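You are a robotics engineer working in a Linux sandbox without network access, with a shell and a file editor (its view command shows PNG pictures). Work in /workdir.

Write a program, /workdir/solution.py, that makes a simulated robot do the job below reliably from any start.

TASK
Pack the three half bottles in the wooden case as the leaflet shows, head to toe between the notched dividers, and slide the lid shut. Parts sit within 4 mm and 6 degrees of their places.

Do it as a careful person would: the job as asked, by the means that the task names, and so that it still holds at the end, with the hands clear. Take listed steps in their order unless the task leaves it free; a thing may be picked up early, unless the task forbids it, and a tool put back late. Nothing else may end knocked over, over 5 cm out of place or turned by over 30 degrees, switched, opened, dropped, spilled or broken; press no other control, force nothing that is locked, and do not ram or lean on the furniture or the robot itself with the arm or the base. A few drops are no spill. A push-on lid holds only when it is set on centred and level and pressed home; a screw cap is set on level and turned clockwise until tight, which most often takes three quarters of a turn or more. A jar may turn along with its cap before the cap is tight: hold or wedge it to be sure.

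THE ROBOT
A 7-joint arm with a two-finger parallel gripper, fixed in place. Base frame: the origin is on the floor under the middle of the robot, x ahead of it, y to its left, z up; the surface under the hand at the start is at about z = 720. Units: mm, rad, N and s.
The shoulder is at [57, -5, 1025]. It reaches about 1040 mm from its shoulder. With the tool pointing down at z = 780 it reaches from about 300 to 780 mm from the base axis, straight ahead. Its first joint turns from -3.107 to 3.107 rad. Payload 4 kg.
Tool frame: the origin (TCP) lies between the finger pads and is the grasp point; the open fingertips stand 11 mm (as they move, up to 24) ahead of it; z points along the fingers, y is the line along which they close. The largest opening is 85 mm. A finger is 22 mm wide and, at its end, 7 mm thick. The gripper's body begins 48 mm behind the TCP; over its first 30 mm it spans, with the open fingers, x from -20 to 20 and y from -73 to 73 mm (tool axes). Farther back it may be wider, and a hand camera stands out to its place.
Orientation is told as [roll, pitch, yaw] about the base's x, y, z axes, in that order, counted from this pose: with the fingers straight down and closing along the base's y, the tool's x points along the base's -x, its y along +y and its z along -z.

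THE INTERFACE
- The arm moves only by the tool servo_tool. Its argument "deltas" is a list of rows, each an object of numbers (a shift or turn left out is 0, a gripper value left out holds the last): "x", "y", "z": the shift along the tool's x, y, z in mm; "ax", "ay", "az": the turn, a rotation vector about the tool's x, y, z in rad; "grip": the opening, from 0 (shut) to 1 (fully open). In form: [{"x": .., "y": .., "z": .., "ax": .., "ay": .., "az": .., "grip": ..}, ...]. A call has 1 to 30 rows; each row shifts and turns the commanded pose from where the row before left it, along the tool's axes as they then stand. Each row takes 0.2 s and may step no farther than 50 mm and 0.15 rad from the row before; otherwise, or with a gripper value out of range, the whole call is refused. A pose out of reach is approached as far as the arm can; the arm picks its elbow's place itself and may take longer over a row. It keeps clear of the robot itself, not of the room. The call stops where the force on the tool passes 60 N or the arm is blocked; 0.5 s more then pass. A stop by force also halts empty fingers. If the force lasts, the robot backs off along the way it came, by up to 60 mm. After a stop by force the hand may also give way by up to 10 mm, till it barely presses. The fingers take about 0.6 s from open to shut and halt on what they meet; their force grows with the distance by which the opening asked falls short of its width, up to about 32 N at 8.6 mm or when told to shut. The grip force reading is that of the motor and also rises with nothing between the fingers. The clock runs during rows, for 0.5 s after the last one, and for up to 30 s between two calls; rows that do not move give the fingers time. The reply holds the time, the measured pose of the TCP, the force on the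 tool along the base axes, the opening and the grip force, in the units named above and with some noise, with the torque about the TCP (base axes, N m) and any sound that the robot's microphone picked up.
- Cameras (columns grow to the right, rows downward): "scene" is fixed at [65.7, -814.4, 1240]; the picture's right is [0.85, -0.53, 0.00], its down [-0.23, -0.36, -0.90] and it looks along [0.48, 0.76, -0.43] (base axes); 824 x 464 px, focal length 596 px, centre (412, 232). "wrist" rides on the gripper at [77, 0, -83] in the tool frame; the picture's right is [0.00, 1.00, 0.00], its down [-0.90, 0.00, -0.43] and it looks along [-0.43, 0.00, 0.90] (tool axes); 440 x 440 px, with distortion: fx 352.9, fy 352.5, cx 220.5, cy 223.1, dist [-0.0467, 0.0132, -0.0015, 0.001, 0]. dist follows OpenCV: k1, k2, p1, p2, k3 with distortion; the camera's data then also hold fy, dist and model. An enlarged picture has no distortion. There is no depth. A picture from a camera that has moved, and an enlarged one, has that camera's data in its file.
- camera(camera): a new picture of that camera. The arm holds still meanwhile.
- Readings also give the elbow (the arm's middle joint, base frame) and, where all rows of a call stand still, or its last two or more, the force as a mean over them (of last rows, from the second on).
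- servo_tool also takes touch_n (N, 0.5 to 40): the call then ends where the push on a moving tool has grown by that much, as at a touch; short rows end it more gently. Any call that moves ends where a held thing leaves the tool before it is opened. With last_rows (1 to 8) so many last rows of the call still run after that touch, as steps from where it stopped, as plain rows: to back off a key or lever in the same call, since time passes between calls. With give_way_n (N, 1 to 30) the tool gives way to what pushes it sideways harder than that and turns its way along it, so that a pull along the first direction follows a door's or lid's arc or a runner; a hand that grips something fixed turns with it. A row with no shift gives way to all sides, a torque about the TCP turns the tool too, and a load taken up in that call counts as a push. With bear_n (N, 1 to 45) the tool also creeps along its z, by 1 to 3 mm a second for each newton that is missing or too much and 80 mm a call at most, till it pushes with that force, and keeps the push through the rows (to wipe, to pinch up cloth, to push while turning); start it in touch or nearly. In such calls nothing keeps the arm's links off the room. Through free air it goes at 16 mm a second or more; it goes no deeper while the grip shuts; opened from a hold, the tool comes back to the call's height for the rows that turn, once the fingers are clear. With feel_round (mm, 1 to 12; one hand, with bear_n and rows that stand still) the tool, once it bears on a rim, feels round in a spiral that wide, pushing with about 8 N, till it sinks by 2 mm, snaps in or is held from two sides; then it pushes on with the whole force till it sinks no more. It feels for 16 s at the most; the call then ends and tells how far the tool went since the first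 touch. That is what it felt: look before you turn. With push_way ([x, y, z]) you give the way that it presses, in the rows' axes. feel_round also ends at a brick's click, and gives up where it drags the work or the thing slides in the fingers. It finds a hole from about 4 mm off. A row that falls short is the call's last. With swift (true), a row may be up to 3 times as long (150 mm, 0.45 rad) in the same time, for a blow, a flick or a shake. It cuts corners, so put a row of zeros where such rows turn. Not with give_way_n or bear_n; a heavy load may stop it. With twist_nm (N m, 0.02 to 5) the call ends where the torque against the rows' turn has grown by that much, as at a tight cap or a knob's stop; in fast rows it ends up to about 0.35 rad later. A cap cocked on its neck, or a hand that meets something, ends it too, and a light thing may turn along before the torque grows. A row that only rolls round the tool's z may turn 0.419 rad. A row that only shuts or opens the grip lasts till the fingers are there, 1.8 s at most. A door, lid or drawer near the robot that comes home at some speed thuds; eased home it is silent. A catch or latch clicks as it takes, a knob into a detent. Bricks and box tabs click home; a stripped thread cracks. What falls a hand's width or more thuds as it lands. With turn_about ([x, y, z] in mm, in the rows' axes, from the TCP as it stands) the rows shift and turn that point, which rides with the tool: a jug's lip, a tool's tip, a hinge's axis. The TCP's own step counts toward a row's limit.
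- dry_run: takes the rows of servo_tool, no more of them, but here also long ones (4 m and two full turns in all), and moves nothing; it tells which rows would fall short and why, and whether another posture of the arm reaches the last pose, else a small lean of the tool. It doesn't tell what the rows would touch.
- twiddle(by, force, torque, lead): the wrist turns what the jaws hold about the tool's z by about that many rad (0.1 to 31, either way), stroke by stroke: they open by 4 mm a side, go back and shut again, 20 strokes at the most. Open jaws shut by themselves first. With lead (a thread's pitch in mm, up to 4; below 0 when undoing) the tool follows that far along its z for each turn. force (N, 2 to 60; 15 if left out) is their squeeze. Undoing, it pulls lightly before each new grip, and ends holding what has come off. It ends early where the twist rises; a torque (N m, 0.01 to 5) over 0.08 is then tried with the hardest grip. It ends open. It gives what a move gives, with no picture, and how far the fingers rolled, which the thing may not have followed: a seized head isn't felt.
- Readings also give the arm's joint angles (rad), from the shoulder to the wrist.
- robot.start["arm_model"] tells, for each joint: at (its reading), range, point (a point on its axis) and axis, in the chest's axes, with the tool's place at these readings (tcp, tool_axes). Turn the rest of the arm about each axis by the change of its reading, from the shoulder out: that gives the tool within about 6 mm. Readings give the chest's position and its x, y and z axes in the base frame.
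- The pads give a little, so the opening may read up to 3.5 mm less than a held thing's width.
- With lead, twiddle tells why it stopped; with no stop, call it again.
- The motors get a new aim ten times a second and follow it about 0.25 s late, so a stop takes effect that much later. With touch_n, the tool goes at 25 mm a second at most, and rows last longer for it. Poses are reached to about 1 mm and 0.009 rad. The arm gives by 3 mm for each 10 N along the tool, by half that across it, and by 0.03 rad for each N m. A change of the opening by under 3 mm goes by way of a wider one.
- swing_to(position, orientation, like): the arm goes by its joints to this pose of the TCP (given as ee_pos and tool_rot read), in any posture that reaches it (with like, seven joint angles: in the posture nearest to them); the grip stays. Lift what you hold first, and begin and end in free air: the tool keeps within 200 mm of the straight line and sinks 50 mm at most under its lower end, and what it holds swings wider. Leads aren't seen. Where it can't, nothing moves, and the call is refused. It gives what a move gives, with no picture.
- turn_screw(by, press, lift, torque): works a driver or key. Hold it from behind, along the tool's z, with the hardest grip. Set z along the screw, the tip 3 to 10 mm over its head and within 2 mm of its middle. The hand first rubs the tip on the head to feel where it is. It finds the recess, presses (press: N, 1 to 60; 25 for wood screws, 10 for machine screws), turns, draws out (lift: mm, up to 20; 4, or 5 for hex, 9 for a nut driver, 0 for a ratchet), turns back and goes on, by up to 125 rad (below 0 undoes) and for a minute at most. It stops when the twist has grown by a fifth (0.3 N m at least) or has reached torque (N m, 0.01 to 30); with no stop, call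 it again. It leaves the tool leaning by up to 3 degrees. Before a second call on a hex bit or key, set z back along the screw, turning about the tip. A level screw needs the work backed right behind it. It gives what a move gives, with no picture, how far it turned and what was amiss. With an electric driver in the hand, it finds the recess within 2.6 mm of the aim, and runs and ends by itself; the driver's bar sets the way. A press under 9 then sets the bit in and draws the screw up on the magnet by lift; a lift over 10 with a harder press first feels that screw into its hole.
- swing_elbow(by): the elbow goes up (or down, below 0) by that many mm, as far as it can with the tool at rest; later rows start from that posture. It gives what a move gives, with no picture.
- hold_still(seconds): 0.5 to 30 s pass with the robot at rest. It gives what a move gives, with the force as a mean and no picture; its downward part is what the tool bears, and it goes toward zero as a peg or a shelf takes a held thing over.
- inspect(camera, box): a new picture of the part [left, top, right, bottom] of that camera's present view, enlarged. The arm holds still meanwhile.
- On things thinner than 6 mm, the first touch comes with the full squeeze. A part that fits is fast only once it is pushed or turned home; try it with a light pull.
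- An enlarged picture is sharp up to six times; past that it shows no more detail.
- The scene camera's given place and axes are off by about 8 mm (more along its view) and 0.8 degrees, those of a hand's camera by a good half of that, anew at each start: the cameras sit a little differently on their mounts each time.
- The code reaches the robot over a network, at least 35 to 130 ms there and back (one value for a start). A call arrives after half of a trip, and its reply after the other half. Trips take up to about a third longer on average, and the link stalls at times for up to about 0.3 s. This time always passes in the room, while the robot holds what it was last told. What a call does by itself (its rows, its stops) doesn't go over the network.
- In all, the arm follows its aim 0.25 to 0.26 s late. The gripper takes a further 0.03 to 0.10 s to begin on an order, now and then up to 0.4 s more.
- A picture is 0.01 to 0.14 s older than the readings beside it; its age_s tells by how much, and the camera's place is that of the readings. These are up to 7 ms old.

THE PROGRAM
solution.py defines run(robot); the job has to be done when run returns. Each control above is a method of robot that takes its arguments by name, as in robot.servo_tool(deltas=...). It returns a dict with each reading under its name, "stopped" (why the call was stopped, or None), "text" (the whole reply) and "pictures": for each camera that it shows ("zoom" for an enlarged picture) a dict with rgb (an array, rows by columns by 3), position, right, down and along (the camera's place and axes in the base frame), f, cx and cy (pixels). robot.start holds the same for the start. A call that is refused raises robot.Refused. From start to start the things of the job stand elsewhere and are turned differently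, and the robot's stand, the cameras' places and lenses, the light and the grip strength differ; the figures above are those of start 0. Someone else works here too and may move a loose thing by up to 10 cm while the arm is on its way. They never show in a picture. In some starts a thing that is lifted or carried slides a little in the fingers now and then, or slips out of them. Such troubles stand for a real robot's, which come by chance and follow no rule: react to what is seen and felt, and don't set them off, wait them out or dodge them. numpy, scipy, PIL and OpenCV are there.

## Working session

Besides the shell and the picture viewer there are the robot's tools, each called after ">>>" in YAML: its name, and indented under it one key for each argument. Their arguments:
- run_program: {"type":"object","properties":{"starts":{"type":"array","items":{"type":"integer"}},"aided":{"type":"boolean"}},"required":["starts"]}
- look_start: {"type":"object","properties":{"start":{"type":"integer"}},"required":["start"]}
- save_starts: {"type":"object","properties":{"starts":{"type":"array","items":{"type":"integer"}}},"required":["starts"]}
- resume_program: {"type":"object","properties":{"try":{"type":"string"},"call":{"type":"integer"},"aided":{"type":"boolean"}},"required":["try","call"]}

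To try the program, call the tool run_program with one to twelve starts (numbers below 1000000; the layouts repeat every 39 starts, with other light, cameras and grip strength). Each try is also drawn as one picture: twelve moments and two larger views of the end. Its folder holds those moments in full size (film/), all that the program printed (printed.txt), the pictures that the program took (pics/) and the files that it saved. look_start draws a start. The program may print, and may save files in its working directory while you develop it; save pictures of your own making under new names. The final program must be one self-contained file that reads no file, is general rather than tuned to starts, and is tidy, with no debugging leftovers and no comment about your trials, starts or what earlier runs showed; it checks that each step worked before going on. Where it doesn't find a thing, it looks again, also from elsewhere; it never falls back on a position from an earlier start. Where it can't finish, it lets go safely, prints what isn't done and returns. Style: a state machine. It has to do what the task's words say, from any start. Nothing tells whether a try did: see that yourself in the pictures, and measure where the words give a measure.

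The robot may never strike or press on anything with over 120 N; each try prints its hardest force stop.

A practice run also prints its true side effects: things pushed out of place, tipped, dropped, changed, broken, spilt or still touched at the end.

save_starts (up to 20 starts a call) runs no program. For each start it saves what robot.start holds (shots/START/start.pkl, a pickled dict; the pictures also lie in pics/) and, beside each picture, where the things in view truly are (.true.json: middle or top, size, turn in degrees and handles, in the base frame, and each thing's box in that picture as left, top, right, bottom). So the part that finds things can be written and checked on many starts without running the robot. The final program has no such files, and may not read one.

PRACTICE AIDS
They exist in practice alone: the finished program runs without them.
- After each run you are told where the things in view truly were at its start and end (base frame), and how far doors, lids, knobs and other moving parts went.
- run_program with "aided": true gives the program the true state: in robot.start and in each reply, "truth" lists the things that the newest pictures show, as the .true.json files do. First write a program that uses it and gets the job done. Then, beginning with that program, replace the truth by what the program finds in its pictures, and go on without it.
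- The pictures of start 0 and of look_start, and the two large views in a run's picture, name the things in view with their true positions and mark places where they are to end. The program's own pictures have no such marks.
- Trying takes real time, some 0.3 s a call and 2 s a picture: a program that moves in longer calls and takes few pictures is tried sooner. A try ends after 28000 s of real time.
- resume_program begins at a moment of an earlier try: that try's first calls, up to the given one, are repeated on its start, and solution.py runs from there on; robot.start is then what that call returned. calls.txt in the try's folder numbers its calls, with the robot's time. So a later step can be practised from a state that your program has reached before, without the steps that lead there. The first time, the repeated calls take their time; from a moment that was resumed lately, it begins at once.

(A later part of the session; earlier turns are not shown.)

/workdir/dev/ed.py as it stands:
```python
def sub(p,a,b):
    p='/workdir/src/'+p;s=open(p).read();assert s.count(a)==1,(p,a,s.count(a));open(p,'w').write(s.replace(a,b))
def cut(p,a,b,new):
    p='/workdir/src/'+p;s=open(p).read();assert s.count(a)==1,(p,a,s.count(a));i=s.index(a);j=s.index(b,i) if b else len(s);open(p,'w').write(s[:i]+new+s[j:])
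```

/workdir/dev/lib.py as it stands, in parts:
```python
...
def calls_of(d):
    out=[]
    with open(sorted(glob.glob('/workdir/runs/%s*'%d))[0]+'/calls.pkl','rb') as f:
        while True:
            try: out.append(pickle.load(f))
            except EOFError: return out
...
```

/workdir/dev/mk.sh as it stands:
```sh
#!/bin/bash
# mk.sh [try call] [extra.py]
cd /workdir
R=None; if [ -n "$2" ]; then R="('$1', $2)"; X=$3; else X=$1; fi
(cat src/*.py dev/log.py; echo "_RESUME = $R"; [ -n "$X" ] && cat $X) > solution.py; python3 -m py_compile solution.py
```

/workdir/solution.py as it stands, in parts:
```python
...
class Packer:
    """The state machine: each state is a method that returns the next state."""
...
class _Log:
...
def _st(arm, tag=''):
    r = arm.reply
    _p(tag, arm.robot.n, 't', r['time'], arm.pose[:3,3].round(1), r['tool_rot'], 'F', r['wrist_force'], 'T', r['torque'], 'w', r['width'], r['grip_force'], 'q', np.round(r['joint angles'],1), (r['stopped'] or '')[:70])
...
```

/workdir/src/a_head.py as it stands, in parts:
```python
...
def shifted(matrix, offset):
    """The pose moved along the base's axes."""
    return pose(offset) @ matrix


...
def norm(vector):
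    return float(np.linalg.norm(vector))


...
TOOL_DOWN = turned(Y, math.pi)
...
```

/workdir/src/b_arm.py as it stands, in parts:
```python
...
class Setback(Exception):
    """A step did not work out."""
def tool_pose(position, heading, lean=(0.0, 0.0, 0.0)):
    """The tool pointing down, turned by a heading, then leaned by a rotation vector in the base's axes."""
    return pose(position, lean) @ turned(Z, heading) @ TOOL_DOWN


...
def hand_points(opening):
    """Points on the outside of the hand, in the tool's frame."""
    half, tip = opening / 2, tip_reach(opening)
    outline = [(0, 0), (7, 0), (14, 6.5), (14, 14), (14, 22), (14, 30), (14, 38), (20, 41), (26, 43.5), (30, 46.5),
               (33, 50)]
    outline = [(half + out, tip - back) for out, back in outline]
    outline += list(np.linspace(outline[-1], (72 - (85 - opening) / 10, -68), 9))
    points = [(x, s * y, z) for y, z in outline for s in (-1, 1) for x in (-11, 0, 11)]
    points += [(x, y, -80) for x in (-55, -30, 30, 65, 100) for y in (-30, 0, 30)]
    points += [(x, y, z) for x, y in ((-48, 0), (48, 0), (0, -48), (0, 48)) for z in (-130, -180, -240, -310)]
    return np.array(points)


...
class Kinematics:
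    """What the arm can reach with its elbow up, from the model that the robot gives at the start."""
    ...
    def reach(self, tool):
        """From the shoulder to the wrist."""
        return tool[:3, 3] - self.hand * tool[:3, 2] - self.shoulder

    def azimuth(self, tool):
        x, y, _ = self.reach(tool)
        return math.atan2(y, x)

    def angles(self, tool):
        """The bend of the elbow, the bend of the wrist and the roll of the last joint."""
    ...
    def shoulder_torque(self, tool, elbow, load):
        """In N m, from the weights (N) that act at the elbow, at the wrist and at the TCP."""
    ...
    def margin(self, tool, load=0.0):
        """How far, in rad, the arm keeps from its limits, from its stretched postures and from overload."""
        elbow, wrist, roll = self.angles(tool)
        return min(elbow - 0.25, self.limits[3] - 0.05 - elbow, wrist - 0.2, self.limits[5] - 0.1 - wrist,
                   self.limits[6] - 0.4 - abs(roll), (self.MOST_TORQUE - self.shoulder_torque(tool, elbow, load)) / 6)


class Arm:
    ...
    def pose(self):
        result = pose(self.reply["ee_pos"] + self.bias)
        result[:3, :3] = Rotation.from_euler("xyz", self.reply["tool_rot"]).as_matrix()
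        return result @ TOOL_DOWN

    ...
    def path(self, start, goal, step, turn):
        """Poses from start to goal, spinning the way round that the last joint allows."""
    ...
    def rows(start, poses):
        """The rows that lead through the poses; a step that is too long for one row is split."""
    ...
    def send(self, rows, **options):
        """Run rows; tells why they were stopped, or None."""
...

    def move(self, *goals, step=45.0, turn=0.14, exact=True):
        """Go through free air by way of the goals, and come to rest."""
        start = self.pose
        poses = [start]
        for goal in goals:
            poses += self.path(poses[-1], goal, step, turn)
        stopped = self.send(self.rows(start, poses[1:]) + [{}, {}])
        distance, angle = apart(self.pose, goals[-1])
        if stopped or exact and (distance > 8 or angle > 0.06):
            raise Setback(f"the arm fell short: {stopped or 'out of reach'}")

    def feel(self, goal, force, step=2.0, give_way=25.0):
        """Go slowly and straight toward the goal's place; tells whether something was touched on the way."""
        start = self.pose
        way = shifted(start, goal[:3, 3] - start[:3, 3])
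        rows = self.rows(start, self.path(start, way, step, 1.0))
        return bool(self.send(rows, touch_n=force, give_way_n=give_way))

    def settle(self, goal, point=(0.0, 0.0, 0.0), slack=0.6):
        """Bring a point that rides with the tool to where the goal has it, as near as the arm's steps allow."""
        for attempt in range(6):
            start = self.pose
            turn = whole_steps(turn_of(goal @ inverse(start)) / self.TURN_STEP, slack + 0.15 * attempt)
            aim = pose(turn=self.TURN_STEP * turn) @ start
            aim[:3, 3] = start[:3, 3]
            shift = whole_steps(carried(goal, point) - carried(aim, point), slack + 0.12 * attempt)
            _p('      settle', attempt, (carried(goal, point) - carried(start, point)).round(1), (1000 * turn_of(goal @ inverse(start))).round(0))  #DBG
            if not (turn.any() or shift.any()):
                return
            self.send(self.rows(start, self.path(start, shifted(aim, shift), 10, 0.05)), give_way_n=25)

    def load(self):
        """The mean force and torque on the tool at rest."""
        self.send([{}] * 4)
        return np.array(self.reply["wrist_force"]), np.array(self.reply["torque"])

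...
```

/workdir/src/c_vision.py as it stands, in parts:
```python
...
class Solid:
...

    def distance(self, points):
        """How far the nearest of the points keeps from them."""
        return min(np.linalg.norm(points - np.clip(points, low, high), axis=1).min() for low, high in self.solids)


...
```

```bash
cd /workdir && python3 - <<'E'
import pickle,numpy as np
np.set_printoptions(suppress=True,linewidth=170)
for st in range(39):
    d=pickle.load(open(f'shots/{st}/start.pkl','rb'))
    print(st,np.round(d['joint angles'],2),d['ee_pos'],d['tool_rot'],d['elbow'])
E
ls runs | tail -30
```

```text
0 [-0.56  0.6  -1.16  1.44  0.55  1.46  2.54] [509.0, 48.7, 1032.6] [0.0, 0.0, 0.0] [253.3, -131.3, 1374.5]
1 [-0.52  0.61 -0.91  1.41  0.48  1.35  2.73] [543.3, 3.7, 997.5] [0.0, 0.0, 0.0] [262.3, -124.3, 1371.6]
2 [-0.41  0.62 -0.95  1.39  0.5   1.38  2.6 ] [540.0, 62.2, 1002.8] [0.0, 0.0, 0.0] [276.9, -105.2, 1371.1]
3 [-0.84  0.18  0.02  1.57 -0.    1.39 -2.27] [311.3, -291.9, 1071.3] [0.0, 0.0, 0.0] [105.6, -60.4, 1435.4]
4 [ 0.22  0.48 -0.48  1.24  0.22  1.47  2.46] [488.2, 239.0, 1060.0] [0.0, 0.0, 0.0] [250.1, 39.4, 1396.9]
5 [-0.83  0.36  0.03  1.48 -0.01  1.3  -2.28] [357.0, -339.8, 1025.4] [0.0, 0.0, 0.0] [157.5, -111.0, 1419.5]
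6 [ 0.9   0.28  0.03  1.54 -0.01  1.32  2.28] [331.0, 325.4, 1041.3] [0.0, 0.0, 0.0] [141.9, 88.9, 1429.3]
7 [ 0.04  0.26 -0.52  1.44  0.13  1.47  2.58] [427.5, 169.7, 1091.8] [0.0, 0.0, 0.0] [167.4, 0.2, 1432.7]
8 [ 2.07 -0.8   1.42  1.65  0.78  1.62  2.48] [456.0, -59.0, 1033.4] [0.0, 0.0, -0.002] [209.4, -253.7, 1321.1]
9 [-0.9   0.33  0.02  1.6  -0.01  1.21 -2.22] [325.4, -340.8, 1001.3] [0.0, 0.0, 0.0] [140.7, -110.8, 1422.0]
10 [ 0.18  0.24  0.49  1.52 -0.11  1.42 -2.83] [457.8, -76.8, 1075.4] [0.0, 0.0, 0.0] [161.9, 14.5, 1433.2]
11 [-0.75  0.66 -1.59  1.46  0.66  1.67  2.37] [458.2, 39.8, 1085.8] [0.0, 0.0, -0.002] [234.2, -183.7, 1360.6]
12 [-0.26  0.28 -0.87  1.7   0.22  1.26  2.48] [401.4, 151.3, 1027.9] [0.002, 0.0, 0.0] [167.8, -35.4, 1430.3]
13 [ 0.27  0.48 -0.43  1.29  0.2   1.41  2.45] [483.3, 248.8, 1041.0] [0.0, 0.0, 0.0] [248.4, 46.8, 1400.6]
14 [-0.41  0.46  0.43  1.14 -0.18  1.58 -2.35] [455.2, -299.2, 1093.1] [0.0, 0.0, 0.0] [230.1, -81.3, 1402.7]
15 [-0.01  0.39  0.67  1.49 -0.24  1.35 -2.44] [461.8, -201.7, 1032.1] [0.0, 0.0, 0.0] [223.0, -5.3, 1412.7]
16 [-0.26  0.48 -0.84  1.52  0.36  1.3   2.52] [483.7, 125.0, 1011.2] [0.0, -0.002, 0.0] [238.6, -56.1, 1400.5]
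17 [-0.01  0.3  -0.62  1.55  0.18  1.35  2.52] [424.3, 177.2, 1049.6] [0.0, 0.0, 0.0] [181.1, -3.9, 1428.8]
18 [ 0.09  0.5   0.7   1.41 -0.33  1.34 -2.52] [518.6, -162.1, 1007.4] [0.0, 0.0, 0.0] [268.2, 11.1, 1391.5]
19 [-0.18  0.49  0.58  1.39 -0.27  1.34 -2.38] [483.4, -248.5, 1010.4] [0.0, 0.0, 0.0] [259.0, -39.2, 1394.0]
20 [ 0.41  0.29 -0.33  1.61  0.1   1.25  2.38] [383.8, 252.9, 1020.8] [0.0, 0.0, 0.0] [171.8, 41.9, 1428.9]
21 [ 0.06  0.24  0.48  1.58 -0.11  1.35 -2.71] [443.5, -121.2, 1054.3] [0.0, 0.0, 0.0] [161.8, -3.3, 1433.8]
22 [ 0.47  0.3  -0.27  1.65  0.08  1.2   2.38] [380.6, 257.7, 1005.7] [0.0, 0.0, 0.0] [172.6, 49.1, 1429.2]
23 [-0.7   0.63 -1.56  1.44  0.63  1.67  2.36] [456.2, 58.1, 1095.4] [0.0, 0.0, 0.0] [236.9, -168.1, 1367.2]
24 [-0.16  0.5   0.55  1.44 -0.26  1.27 -2.41] [490.7, -233.8, 987.6] [0.0, 0.0, 0.0] [261.3, -40.2, 1390.8]
25 [-0.3   0.38 -0.91  1.6   0.31  1.31  2.48] [438.2, 141.6, 1029.6] [0.001, -0.001, -0.002] [202.2, -52.3, 1420.7]
26 [-0.64  0.53 -1.11  1.4   0.47  1.5   2.7 ] [502.3, 6.9, 1061.0] [0.0, 0.0, 0.0] [222.9, -131.8, 1391.3]
27 [ 2.11 -0.79  1.38  1.59  0.78  1.69  2.45] [457.8, -43.8, 1057.4] [0.0, -0.002, -0.002] [219.8, -247.1, 1326.7]
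28 [ 0.47  0.44  0.84  1.6  -0.34  1.25 -2.71] [501.0, -41.5, 993.5] [0.0, 0.0, 0.0] [228.7, 78.5, 1402.0]
29 [ 0.48  0.47 -0.23  1.32  0.1   1.36  2.44] [461.1, 287.6, 1025.3] [0.0, 0.0, 0.0] [232.9, 85.4, 1398.9]
30 [-0.    0.23  0.47  1.47 -0.1   1.46 -2.66] [440.0, -144.6, 1090.3] [0.0, 0.0, 0.0] [158.9, -8.0, 1431.7]
31 [-0.22  0.52 -0.84  1.38  0.38  1.41  2.52] [506.4, 134.8, 1037.1] [0.0, 0.0, 0.0] [256.9, -51.1, 1392.3]
32 [-0.6   0.43 -1.12  1.57  0.39  1.39  2.59] [455.1, 64.5, 1046.5] [0.0, 0.0, 0.0] [195.6, -103.8, 1411.0]
33 [ 1.04  0.29 -0.02  1.5   0.    1.35  2.09] [271.3, 371.1, 1049.9] [0.0, 0.0, 0.0] [123.9, 99.9, 1427.7]
34 [-0.63  0.16  0.14  1.54 -0.02  1.44 -2.37] [337.7, -258.3, 1089.3] [0.0, 0.0, 0.0] [112.7, -45.6, 1437.6]
35 [-0.06  0.5   0.64  1.41 -0.3   1.32 -2.43] [499.8, -213.7, 1003.9] [0.0, 0.0, -0.002] [264.2, -18.5, 1392.2]
36 [-0.08  0.45 -0.74  1.45  0.3   1.36  2.47] [474.7, 174.4, 1033.1] [0.0, 0.0, 0.0] [237.0, -23.1, 1406.6]
37 [ 1.13  0.3  -0.02  1.5   0.01  1.34  1.98] [235.2, 395.0, 1043.8] [0.0, 0.0, 0.0] [118.0, 111.8, 1425.1]
38 [ 0.87  0.31  0.01  1.37 -0.    1.46  2.29] [349.1, 334.6, 1079.3] [0.0, 0.0, 0.0] [147.5, 95.8, 1424.8]
017_start59
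017_start65
017_start68
018_start78
018_start79
018_start80
019_start39
019_start41
019_start42
019_start44
019_start47
019_start49
019_start51
019_start58
019_start59
019_start65
019_start68
019_start85
020_start0
020_start1
020_start10
020_start12
020_start2
020_start26
020_start27
020_start3
020_start4
020_start5
020_start6
020_start7
```

```bash
cd /workdir && d=$(ls -d runs/020*27* | tail -1); echo $d; grep -n "send\|==\|!!" $d/dbg.txt | sed -e 's/F \[[^]]*\] T \[[^]]*\]//' | cut -c1-200 | head -60
```

```text
runs/020_start27
1:== SURVEY  call 0 t 0.0 real 0 cpu 1
2:      send 1 t 6.7 [ 550.1 -269.4 1138.9] [0.002, 0.349, -3.135]  w 85.4 0.1 q [ 1.9 -0.5  2.1  1.2  0.3  1.3  0.3] 
4:      send 3 t 9.9 [ 551.3   48.9 1139.4] [0.0, 0.349, -3.14]  w 85.4 0.1 q [ 2.4 -0.3  2.1  1.4  0.3  1.2 -0.3] 
6:      send 5 t 12.8 [ 550.9  271.  1138.6] [-0.004, 0.349, 3.133]  w 85.4 0.1 q [ 3.1 -0.7  1.6  1.2  1.1  1.7 -1.1] 
12:      send 7 t 20.4 [ 546.9  133.4 1045.9] [-0.155, 0.002, 1.576]  w 85.4 0.1 q [ 2.7 -0.7  1.8  1.4  0.8  1.4 -2.4] 
14:      send 9 t 24.9 [ 537.4  226.3 1096.2] [-0.007, 0.297, 3.133]  w 85.4 0.1 q [ 2.9 -0.8  1.5  1.4  1.   1.6 -1.2] 
16:      send 11 t 27.4 [459.3 157.  989.7] [0.0, 0.696, 3.141]  w 85.4 0.1 q [ 2.6 -0.6  1.4  2.3  1.5  1.2 -1.9] 
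18:      send 13 t 30.0 [ 536.1   88.2 1095.7] [0.005, 0.305, -3.137]  w 85.4 0.0 q [ 2.5 -0.8  1.3  1.6  1.1  1.6 -1. ] 
20:      send 15 t 34.5 [ 544.8  182.8 1047. ] [0.154, 0.0, -1.574]  w 85.4 0.0 q [ 2.8 -0.9  1.4  1.4  1.1  1.7  0.4] 
74:      send 17 t 66.7 [ 551.9  296.1 1019.6] [0.086, 0.15, -2.227]  w 85.4 0.1 q [ 3.1 -1.   1.5  1.3  1.1  1.6 -0.3] 
87:== CHOOSE  call 18 t 66.7 real 221 cpu 37
88:== FIND lower dark divider call 18 t 66.7 real 221 cpu 37
89:      send 19 t 69.9 [ 550.9  296.8 1019.6] [0.086, 0.15, -2.241]  w 85.4 0.0 q [ 3.1 -1.   1.6  1.3  1.1  1.6 -0.3] 
93:== PLAN lower dark divider call 20 t 69.9 real 225 cpu 37
94:== PICK lower dark divider call 20 t 69.9 real 227 cpu 37
96:      send 21 t 71.4 [ 541.3  307.  1013. ] [0.078, 0.164, -2.197]  w 85.4 0.1 q [ 3.1 -1.   1.6  1.3  1.1  1.6 -0.3] 
97:!! the arm fell short: out of reach
98:== RECOVER lower dark divider call 21 t 71.4 real 228 cpu 37
100:      send 23 t 72.5 [ 541.4  307.  1012.8] [0.077, 0.164, -2.197]  w 85.4 0.1 q [ 3.1 -1.   1.6  1.3  1.1  1.6 -0.3] 
101:== CHECK lower dark divider call 23 t 72.5 real 230 cpu 37
102:      send 24 t 75.9 [ 528.6  206.4 1030.8] [0.002, 0.346, -3.14]  w 85.4 0.1 q [ 2.8 -0.7  1.6  1.6  1.1  1.4 -1.3] 
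104:      send 26 t 78.2 [ 529.    95.9 1031.3] [-0.002, 0.356, 3.142]  w 85.4 0.2 q [ 2.4 -0.7  1.4  1.8  1.   1.3 -1.1] 
108:== FIND lower dark divider call 27 t 78.2 real 237 cpu 37
109:      send 28 t 80.7 [472.2 297.3 983.3] [-0.002, 0.154, 3.135]  w 85.4 0.2 q [ 3.1 -0.9  1.6  1.5  1.1  1.6 -1.5] 
112:== PLAN lower dark divider call 29 t 80.7 real 241 cpu 37
113:== PICK lower dark divider call 29 t 80.7 real 243 cpu 38
115:      send 30 t 82.2 [471.7 300.8 982.3] [-0.007, 0.162, -3.101]  w 85.4 0.1 q [ 3.1 -1.   1.5  1.6  1.1  1.6 -1.4] 
116:!! the arm fell short: out of reach
117:== RECOVER lower dark divider call 30 t 82.2 real 244 cpu 38
119:      send 32 t 83.3 [471.7 300.7 982.3] [-0.007, 0.162, -3.103]  w 85.4 0.1 q [ 3.1 -1.   1.5  1.6  1.1  1.6 -1.4] 
120:== CHECK lower dark divider call 32 t 83.3 real 246 cpu 38
121:      send 33 t 85.5 [ 530.   205.2 1029.4] [-0.006, 0.344, 3.14]  w 85.4 0.0 q [ 2.8 -0.9  1.4  1.6  1.2  1.5 -1.3] 
123:      send 35 t 87.7 [ 529.8   95.9 1030.9] [0.002, 0.349, -3.14]  w 85.4 0.0 q [ 2.5 -0.9  1.3  1.8  1.2  1.5 -1.2] 
127:== FIND lower dark divider call 36 t 87.7 real 256 cpu 38
128:      send 37 t 90.2 [472.2 296.5 983.6] [-0.002, 0.157, 3.137]  w 85.4 0.2 q [ 3.1 -0.9  1.6  1.5  1.1  1.6 -1.5] 
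132:== PLAN lower dark divider call 38 t 90.2 real 261 cpu 38
133:== PICK lower dark divider call 38 t 90.2 real 262 cpu 38
135:      send 39 t 91.7 [470.1 301.  981.8] [-0.007, 0.16, -3.087]  w 85.4 0.1 q [ 3.1 -0.9  1.6  1.6  1.1  1.6 -1.4] 
136:!! the arm fell short: out of reach
137:== RECOVER lower dark divider call 39 t 91.7 real 263 cpu 39
139:      send 41 t 92.8 [470.1 300.9 981.9] [-0.007, 0.16, -3.087]  w 85.4 0.1 q [ 3.1 -0.9  1.6  1.6  1.1  1.6 -1.4] 
140:== CHECK lower dark divider call 41 t 92.8 real 266 cpu 39
141:      send 42 t 95.0 [ 528.7  206.  1030.1] [-0.002, 0.352, -3.14]  w 85.4 0.2 q [ 2.8 -0.9  1.5  1.7  1.2  1.5 -1.3] 
143:      send 44 t 97.3 [ 531.    95.8 1029.9] [0.004, 0.347, 3.138]  w 85.4 0.2 q [ 2.5 -0.9  1.3  1.8  1.2  1.5 -1.2] 
147:== FIND lower dark divider call 45 t 97.3 real 274 cpu 39
148:      send 46 t 99.8 [472.  297.4 985.1] [0.0, 0.155, 3.138]  w 85.4 0.1 q [ 3.1 -0.9  1.6  1.5  1.1  1.5 -1.4] 
152:== PLAN lower dark divider call 47 t 99.8 real 278 cpu 39
153:== PICK lower dark divider call 47 t 99.8 real 278 cpu 39
155:      send 48 t 101.3 [470.7 300.4 984.3] [-0.007, 0.163, -3.102]  w 85.4 0.2 q [ 3.1 -0.9  1.7  1.6  1.   1.5 -1.4] 
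156:!! the arm fell short: out of reach
157:== RECOVER lower dark divider call 48 t 101.3 real 280 cpu 39
159:      send 50 t 102.3 [470.7 300.5 984.4] [-0.007, 0.163, -3.102]  w 85.4 0.0 q [ 3.1 -0.9  1.7  1.6  1.   1.5 -1.4] 
160:== CHECK lower dark divider call 50 t 102.3 real 282 cpu 39
161:      send 51 t 104.5 [ 530.1  205.  1030.1] [0.0, 0.342, -3.133]  w 85.4 0.1 q [ 2.8 -0.8  1.6  1.6  1.1  1.4 -1.3] 
163:      send 53 t 106.8 [ 528.8   97.1 1030.3] [-0.002, 0.349, 3.135]  w 85.4 0.0 q [ 2.4 -0.8  1.4  1.8  1.1  1.4 -1.2] 
167:== FIND lower dark divider call 54 t 106.8 real 290 cpu 40
168:      send 55 t 109.2 [470.3 296.7 985.6] [0.0, 0.157, 3.14]  w 85.4 0.0 q [ 3.1 -0.9  1.6  1.5  1.   1.5 -1.4] 
171:== PLAN lower dark divider call 56 t 109.2 real 293 cpu 40
172:== PICK lower dark divider call 56 t 109.2 real 294 cpu 40
174:      send 57 t 110.6 [469.5 301.9 981.5] [-0.004, 0.157, -3.082]  w 85.4 0.0 q [ 3.1 -0.9  1.6  1.6  1.1  1.5 -1.4] 
```

```bash
cd /workdir && cat > /tmp/q.py <<'E'
exec(open('/workdir/dev/lib.py').read())
import os
for d in sorted(glob.glob('runs/019*')+glob.glob('runs/020*')):
    C=calls_of(os.path.basename(d)+'/../'+os.path.basename(d)) if 0 else None
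    out=[]
    with open(d+'/calls.pkl','rb') as f:
        while True:
            try: out.append(pickle.load(f))
            except EOFError: break
    K=Kinematics(pickle.load(open(d+'/first.pkl','rb')))
    Q=[];first=None
    for n,tag,k,rec,i in out:
        if 'joint angles' not in rec: continue
        T=pose(rec['ee_pos']);T[:3,:3]=Rotation.from_euler('xyz',rec['tool_rot']).as_matrix();T=T@TOOL_DOWN
        q=np.array(rec['joint angles']);az=K.azimuth(T)
        # swivel of the elbow about the shoulder-wrist line
        r=K.reach(T);a=r/norm(r);e=np.array(rec['elbow'])-K.shoulder;e-=a*(e@a);up=Z-a*a[2];up/=norm(up)
        sw=math.atan2(e@np.cross(a,up),e@up)
        Q.append((i,q[0]-az,q[1],q[2],sw,q[0]))
        if first is None and abs(q[0]-az)>1.6: first=(i,tag,q.round(1),T[:3,3].round(),T[:3,2].round(1))
    Q=np.array(Q)
    print(os.path.basename(d),len(Q),'dq1 %.1f..%.1f'%(Q[:,1].min(),Q[:,1].max()),'q2 %.1f..%.1f'%(Q[:,2].min(),Q[:,2].max()),'sw %.2f..%.2f med|%.2f|'%(Q[:,4].min(),Q[:,4].max(),np.median(abs(Q[:,4]))),'frac mirrored %.2f'%np.mean(abs(Q[:,1])>1.6),first)
E
python3 /tmp/q.py
```

```text
019_start39 153 dq1 -0.4..3.0 q2 -1.4..1.0 sw -0.52..2.03 med|0.78| frac mirrored 0.67 (72, 'SEARCH lower pale divider', array([ 0.4, -0.4,  1.6,  2.1, -0.4,  0.8,  1.6]), array([ 260., -300., 1022.]), array([ 0.6, -0. , -0.8]))
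019_start41 349 dq1 -0.4..0.5 q2 0.2..1.3 sw -0.49..0.54 med|0.10| frac mirrored 0.00 None
019_start42 259 dq1 -0.4..1.1 q2 -0.1..1.4 sw -0.99..0.48 med|0.20| frac mirrored 0.00 None
019_start44 349 dq1 -0.9..0.2 q2 0.1..1.3 sw -0.25..1.50 med|0.15| frac mirrored 0.00 None
019_start47 294 dq1 -0.3..0.3 q2 0.2..1.3 sw -0.35..0.40 med|0.07| frac mirrored 0.00 None
019_start49 331 dq1 -0.1..0.8 q2 0.2..1.3 sw -0.79..0.14 med|0.31| frac mirrored 0.00 None
019_start51 249 dq1 -0.6..0.7 q2 -0.2..1.3 sw -0.46..0.71 med|0.21| frac mirrored 0.00 None
019_start58 451 dq1 -0.3..1.0 q2 0.1..1.4 sw -1.25..0.35 med|0.53| frac mirrored 0.00 None
019_start59 357 dq1 -0.3..0.4 q2 0.1..1.3 sw -0.61..0.40 med|0.20| frac mirrored 0.00 None
019_start65 643 dq1 -1.9..2.8 q2 -1.3..1.3 sw -1.50..1.94 med|0.34| frac mirrored 0.23 (528, 'SEARCH lid', array([ 2.1, -0.7,  2.2,  1.1,  0.6,  1.5, -1.4]), array([ 574., -276., 1056.]), array([ 0.1,  0. , -1. ]))
019_start68 216 dq1 -0.5..3.0 q2 -1.5..0.9 sw -0.49..2.33 med|1.00| frac mirrored 0.75 (75, 'SEARCH lower pale divider', array([ 0.4, -0.4,  1.6,  2.1, -0.3,  0.8,  1.5]), array([ 258., -299., 1023.]), array([ 0.6,  0. , -0.8]))
019_start85 251 dq1 -0.5..0.8 q2 -0.1..1.1 sw -0.78..0.48 med|0.10| frac mirrored 0.00 None
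020_start0 188 dq1 -0.7..2.7 q2 -1.0..1.3 sw -0.53..1.00 med|0.27| frac mirrored 0.50 (142, 'SEARCH lower dark divider', array([ 2.4, -0.6,  1.9,  1.4,  0.6,  1.3, -0.4]), array([ 573.,  -15., 1062.]), array([ 0.2,  0. , -1. ]))
020_start1 351 dq1 -0.4..1.4 q2 -0.2..1.5 sw -0.80..0.51 med|0.21| frac mirrored 0.00 None
020_start10 315 dq1 -0.4..0.3 q2 0.1..1.3 sw -0.56..0.55 med|0.17| frac mirrored 0.00 None
020_start12 373 dq1 -0.8..0.5 q2 -0.4..1.4 sw -0.33..0.80 med|0.18| frac mirrored 0.00 None
020_start2 410 dq1 -1.1..0.2 q2 -0.0..1.3 sw -0.22..0.85 med|0.21| frac mirrored 0.00 None
020_start26 116 dq1 -0.8..2.9 q2 -1.0..1.0 sw -1.52..1.45 med|0.28| frac mirrored 0.30 (73, 'SEARCH lower pale divider', array([ 0.5, -1. ,  0.9,  2.3,  0.6,  0.9,  0.2]), array([ 261., -200., 1022.]), array([ 0.6,  0. , -0.8]))
020_start27 63 dq1 1.9..2.6 q2 -1.0..-0.3 sw 0.31..1.30 med|1.13| frac mirrored 1.00 (1, 'SURVEY ', array([ 1.9, -0.5,  2.1,  1.2,  0.3,  1.3,  0.3]), array([ 550., -268., 1139.]), array([ 0.3,  0. , -0.9]))
020_start3 294 dq1 -0.6..0.4 q2 -0.1..1.4 sw -0.49..0.93 med|0.23| frac mirrored 0.00 None
020_start4 485 dq1 -0.3..2.6 q2 -1.0..1.4 sw -0.71..1.46 med|0.22| frac mirrored 0.16 (560, 'SEARCH upper dark divider', array([ 0.5, -0.7,  1.3,  2.2,  0.2,  0.6,  0.7]), array([ 321., -250., 1024.]), array([ 0.6,  0. , -0.8]))
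020_start5 582 dq1 -0.8..0.9 q2 0.1..1.4 sw -1.33..0.84 med|0.43| frac mirrored 0.00 None
020_start6 189 dq1 0.2..3.0 q2 -1.4..1.0 sw -0.91..2.06 med|0.80| frac mirrored 0.65 (99, 'SEARCH lower pale divider', array([ 1.1,  0. ,  2.5,  2.2, -0.8,  1. ,  2. ]), array([ 311., -252., 1022.]), array([ 0.6, -0. , -0.8]))
020_start7 156 dq1 -0.2..2.8 q2 -0.9..0.9 sw -0.68..1.29 med|0.43| frac mirrored 0.65 (72, 'SEARCH lower pale divider', array([ 0.4, -0.7,  1.4,  2.1,  0.1,  0.8,  1.1]), array([ 261., -300., 1023.]), array([ 0.6,  0. , -0.8]))
```

```bash
cd /workdir
cat > dev/fin.sh <<'E'
#!/bin/bash
# fin.sh : the clean build
cd /workdir
cat src/*.py | grep -v '#DBG$' > solution.py; python3 -m py_compile solution.py && python3 -m pyflakes solution.py 2>/dev/null; wc -l solution.py
E
chmod +x dev/fin.sh
python3 - <<'E'
exec(open('/workdir/dev/ed.py').read())
sub('b_arm.py','''        return min(elbow - 0.25, self.limits[3] - 0.05 - elbow, wrist - 0.2, self.limits[5] - 0.1 - wrist,
                   self.limits[6] - 0.4 - abs(roll), (self.MOST_TORQUE - self.shoulder_torque(tool, elbow, load)) / 6)
''','''        return min(elbow - 0.25, self.limits[3] - 0.05 - elbow, wrist - 0.2, self.limits[5] - 0.1 - wrist,
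                   self.limits[6] - 0.4 - abs(roll), (self.MOST_TORQUE - self.shoulder_torque(tool, elbow, load)) / 6,
                   (norm(self.reach(tool)[:2]) - 170) / 300)
''')
sub('b_arm.py','''    def feel(self, goal''','''    def is_twisted(self):
        """Whether the elbow has wandered far to the side, where the first joint soon meets its limit."""
        return abs(self.reply["joint angles"][0] - self.kinematics.azimuth(self.pose)) > 0.9

    def untwist(self):
        """Bring the elbow back up, in free air."""
        elbow, wrist, roll = self.kinematics.angles(self.pose)
        with contextlib.suppress(self.robot.Refused):
            self.reply = self.robot.swing_to(position=self.reply["ee_pos"], orientation=self.reply["tool_rot"],
                                             like=[self.kinematics.azimuth(self.pose), 0.4, 0.0, elbow, 0.0, wrist, roll])
        _st(self, '      untwist')  #DBG

    def feel(self, goal''')
E
cat > /tmp/e.py <<'E'
def run(robot):
    robot=_Log(robot)
    m=Packer(robot);a=m.arm
    print(a.reply['joint angles'],a.is_twisted())
    def sw(tag):
        elbow, wrist, roll = a.kinematics.angles(a.pose)
        try:
            a.reply=robot.swing_to(position=a.reply["ee_pos"], orientation=a.reply["tool_rot"],like=[a.kinematics.azimuth(a.pose), 0.4, 0.0, elbow, 0.0, wrist, roll])
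            print(tag,a.reply['text'])
        except robot.Refused as e: print(tag,'refused',e)
    a.move(tool_pose((450,0,1050),-math.pi),exact=False);print(a.reply['joint angles'],a.is_twisted())
    sw('a')
    a.move(tool_pose((260,-300,1022),-math.pi,-0.7*Y),exact=False);print(a.reply['joint angles'],a.is_twisted())
    a.move(tool_pose((500,-300,1022),-math.pi/2),exact=False);print(a.reply['joint angles'],a.is_twisted())
    a.move(tool_pose((450,0,1050),-math.pi),exact=False);print(a.reply['joint angles'],a.is_twisted())
    sw('b')
    a.move(tool_pose((260,300,1022),-math.pi,-0.7*Y),exact=False);print(a.reply['joint angles'],a.is_twisted())
    a.move(tool_pose((260,-300,1022),-math.pi,-0.7*Y),exact=False);print(a.reply['joint angles'],a.is_twisted())
    a.move(tool_pose((450,0,1050),-math.pi),exact=False);print(a.reply['joint angles'],a.is_twisted())
    sw('c')
E
dev/mk.sh /tmp/e.py
```

```text
(no output)
```

>>> run_program:
  starts: [27]
  aided: true

```text
start 27: the program ran to its end; ended at 42 s after 10 calls; force stops 0; side effects: none; picture: runs/021_start27/film.png
truly, at the start (base frame, mm): wooden case middle [585.0, 152.0, 769.0], turned -81.0 degrees; wide notched divider middle [410.0, 450.0, 745.0], turned -90.0 degrees; wide notched divider middle [450.0, 450.0, 745.0], turned -90.0 degrees; narrow notched divider middle [410.0, -150.0, 745.0], turned -90.0 degrees; narrow notched divider middle [450.0, -147.0, 745.0], turned -90.0 degrees; red wine half bottle middle [684.0, 450.0, 763.0], turned 180.0 degrees; white wine half bottle middle [610.0, 450.0, 763.0], turned 0.0 degrees; rose wine half bottle middle [536.0, 450.0, 763.0], turned 180.0 degrees; sliding lid middle [617.0, -164.0, 757.0], turned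 -90.0 degrees
truly, at the end (base frame, mm): wooden case middle [585.0, 152.0, 769.0], turned -81.0 degrees; wide notched divider middle [410.0, 450.0, 745.0], turned -90.0 degrees; wide notched divider middle [450.0, 450.0, 745.0], turned -90.0 degrees; narrow notched divider middle [410.0, -150.0, 745.0], turned -90.0 degrees; narrow notched divider middle [450.0, -147.0, 745.0], turned -90.0 degrees; red wine half bottle middle [684.0, 450.0, 763.0], turned 180.0 degrees; white wine half bottle middle [610.0, 450.0, 763.0], turned 0.0 degrees; rose wine half bottle middle [536.0, 450.0, 763.0], turned 180.0 degrees; sliding lid middle [617.0, -164.0, 757.0], turned -90.0 degrees
[2.114, -0.791, 1.381, 1.593, 0.778, 1.688, 2.447] True
[2.379, -0.281, 2.211, 1.639, 0.232, 1.34, -0.201] True
a time: 13.3
ee_pos: [449.8, 1.4, 1050.6]
tool_rot: [0.003, -0.005, 3.142]
wrist_force: [-0.6, 0.4, 0.1]
torque: [0.03, -0.01, 0.0]
width: 85.4
grip_force: 0.1
joint angles: [-0.079, 0.211, -0.101, 1.607, 0.024, 1.33, -0.026]
elbow: [147.3, -12.6, 1434.6]
chest position: [0.1, -0.1, 1024.7]
chest axes: [[1.0, 0.0, 0.0], [0.0, 1.0, 0.0], [0.0, 0.0, 1.0]]
[-0.721, 0.147, 0.976, 2.119, -0.887, 1.23, 2.135] False
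[-0.276, 0.595, 0.606, 1.19, -0.325, 1.452, 2.407] False
[0.792, 0.281, 1.037, 1.648, -0.248, 1.353, 0.284] False
b time: 29.8
ee_pos: [448.5, 2.3, 1049.3]
tool_rot: [0.005, 0.002, -3.14]
wrist_force: [0.2, -0.3, 1.4]
torque: [-0.03, -0.01, -0.01]
width: 85.4
grip_force: 0.0
joint angles: [-0.105, 0.206, -0.136, 1.62, 0.033, 1.318, -0.037]
elbow: [147.1, -13.9, 1438.0]
chest position: [0.1, -0.1, 1024.7]
chest axes: [[1.0, 0.0, 0.0], [0.0, 1.0, 0.0], [0.0, 0.0, 1.0]]
[0.66, 0.246, -1.07, 2.059, 0.956, 1.292, -2.169] True
[0.134, -0.752, -0.311, 2.529, 0.096, 0.702, -0.487] True
[0.159, 0.194, 0.204, 1.625, -0.047, 1.323, 0.058] False
c time: 42.1
ee_pos: [448.6, 0.5, 1052.2]
tool_rot: [-0.005, 0.005, -3.138]
wrist_force: [0.2, 0.3, 0.4]
torque: [-0.01, 0.02, 0.02]
width: 85.4
grip_force: 0.0
joint angles: [-0.077, 0.199, -0.086, 1.616, 0.012, 1.323, -0.007]
elbow: [144.4, -12.8, 1436.0]
chest position: [0.1, -0.1, 1024.7]
chest axes: [[1.0, 0.0, 0.0], [0.0, 1.0, 0.0], [0.0, 0.0, 1.0]]
```

```bash
cd /workdir && python3 - <<'E'
exec(open('/workdir/dev/ed.py').read())
# ---- arm
sub('b_arm.py','''    points += [(x, y, -80) for x in (-55, -30, 30, 65, 100) for y in (-30, 0, 30)]
    points += [(x, y, z) for x, y in ((-48, 0), (48, 0), (0, -48), (0, 48)) for z in (-130, -180, -240, -310)]
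    return np.array(points)
''','''    points += [(x, y, -50) for x in (-20, 20) for y in np.linspace(-30, 30, 7)]
    points += [(x, y, -80) for x in (-55, -43, -30, 30, 42, 54, 65, 77, 88, 100) for y in np.linspace(-30, 30, 7)]
    return np.array(points)


WRIST_RADIUS, WRIST_AXIS = 49.0, np.outer(np.linspace(-115, -335, 12), Z)
''')
sub('b_arm.py','''    def move(self, *goals, step=45.0, turn=0.14, exact=True):
        """Go through free air by way of the goals, and come to rest."""''','''    def move(self, *goals, step=45.0, turn=0.14, exact=True, **options):
        """Go through free air by way of the goals, and come to rest."""''')
sub('b_arm.py','''stopped = self.send(self.rows(start, poses[1:]) + [{}, {}])''','''stopped = self.send(self.rows(start, poses[1:]) + [{}, {}], **options)''')
sub('b_arm.py','''            self.send(self.rows(start, self.path(start, shifted(aim, shift), 10, 0.05)), give_way_n=25)
''','''            if self.send(self.rows(start, self.path(start, shifted(aim, shift), 10, 0.05)), touch_n=10, give_way_n=25):
                raise Setback("the hand met something")
''')
# ---- vision
sub('c_vision.py','''    def distance(self, points):
        """How far the nearest of the points keeps from them."""
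        return min(np.linalg.norm(points - np.clip(points, low, high), axis=1).min() for low, high in self.solids)
''','''    def distances(self, points):
        """How far each of the points keeps from them."""
        return np.min([np.linalg.norm(points - np.clip(points, low, high), axis=1) for low, high in self.solids], axis=0)

    def distance(self, points):
        return self.distances(points).min()
''')
E
grep -n "!!" runs/020_start5/dbg.txt runs/020_start26/dbg.txt runs/020_start2/dbg.txt runs/020_start4/dbg.txt runs/020_start0/dbg.txt runs/020_start7/dbg.txt| cut -c1-150 | awk -F: '{print $1,$3,$4}' | uniq -c; python3 dev/nr.py 020_start5 "no room"
```

```text
      1 runs/020_start5/dbg.txt !! (test drop) 
      5 runs/020_start5/dbg.txt !! the fingers met something 
      1 runs/020_start5/dbg.txt !! (test drop) 
      2 runs/020_start5/dbg.txt !! there is no room to grip it 
      1 runs/020_start5/dbg.txt !! (test drop) 
      1 runs/020_start26/dbg.txt !! (test drop) 
     10 runs/020_start26/dbg.txt !! there is no room to grip it 
      2 runs/020_start2/dbg.txt !! (test drop) 
      1 runs/020_start2/dbg.txt !! the case's sides do not bear it 
      1 runs/020_start2/dbg.txt !! (test drop) 
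      1 runs/020_start2/dbg.txt !! nothing bears it 
      9 runs/020_start2/dbg.txt !! there is no room to grip it 
      4 runs/020_start4/dbg.txt !! (test drop) 
     10 runs/020_start4/dbg.txt !! there is no room to grip it 
      1 runs/020_start0/dbg.txt !! (test drop) 
      1 runs/020_start0/dbg.txt !! the fingers met something 
      9 runs/020_start0/dbg.txt !! the arm fell short  out of reach
      1 runs/020_start7/dbg.txt !! (test drop) 
     10 runs/020_start7/dbg.txt !! the arm fell short  out of reach
020_start5 371 white bottle [711.   301.75 763.  ] yaw 89.88 tilt [0. 0.] roll 0.22 in case [-297.46   76.78   42.72] yaw -176.28 tilt [0. 0.]
    truth [('red wi', [784.0, 300.0, 763.0], 180.0, 90), ('white ', [710.0, 300.0, 763.0], 0.0, 90)]
```

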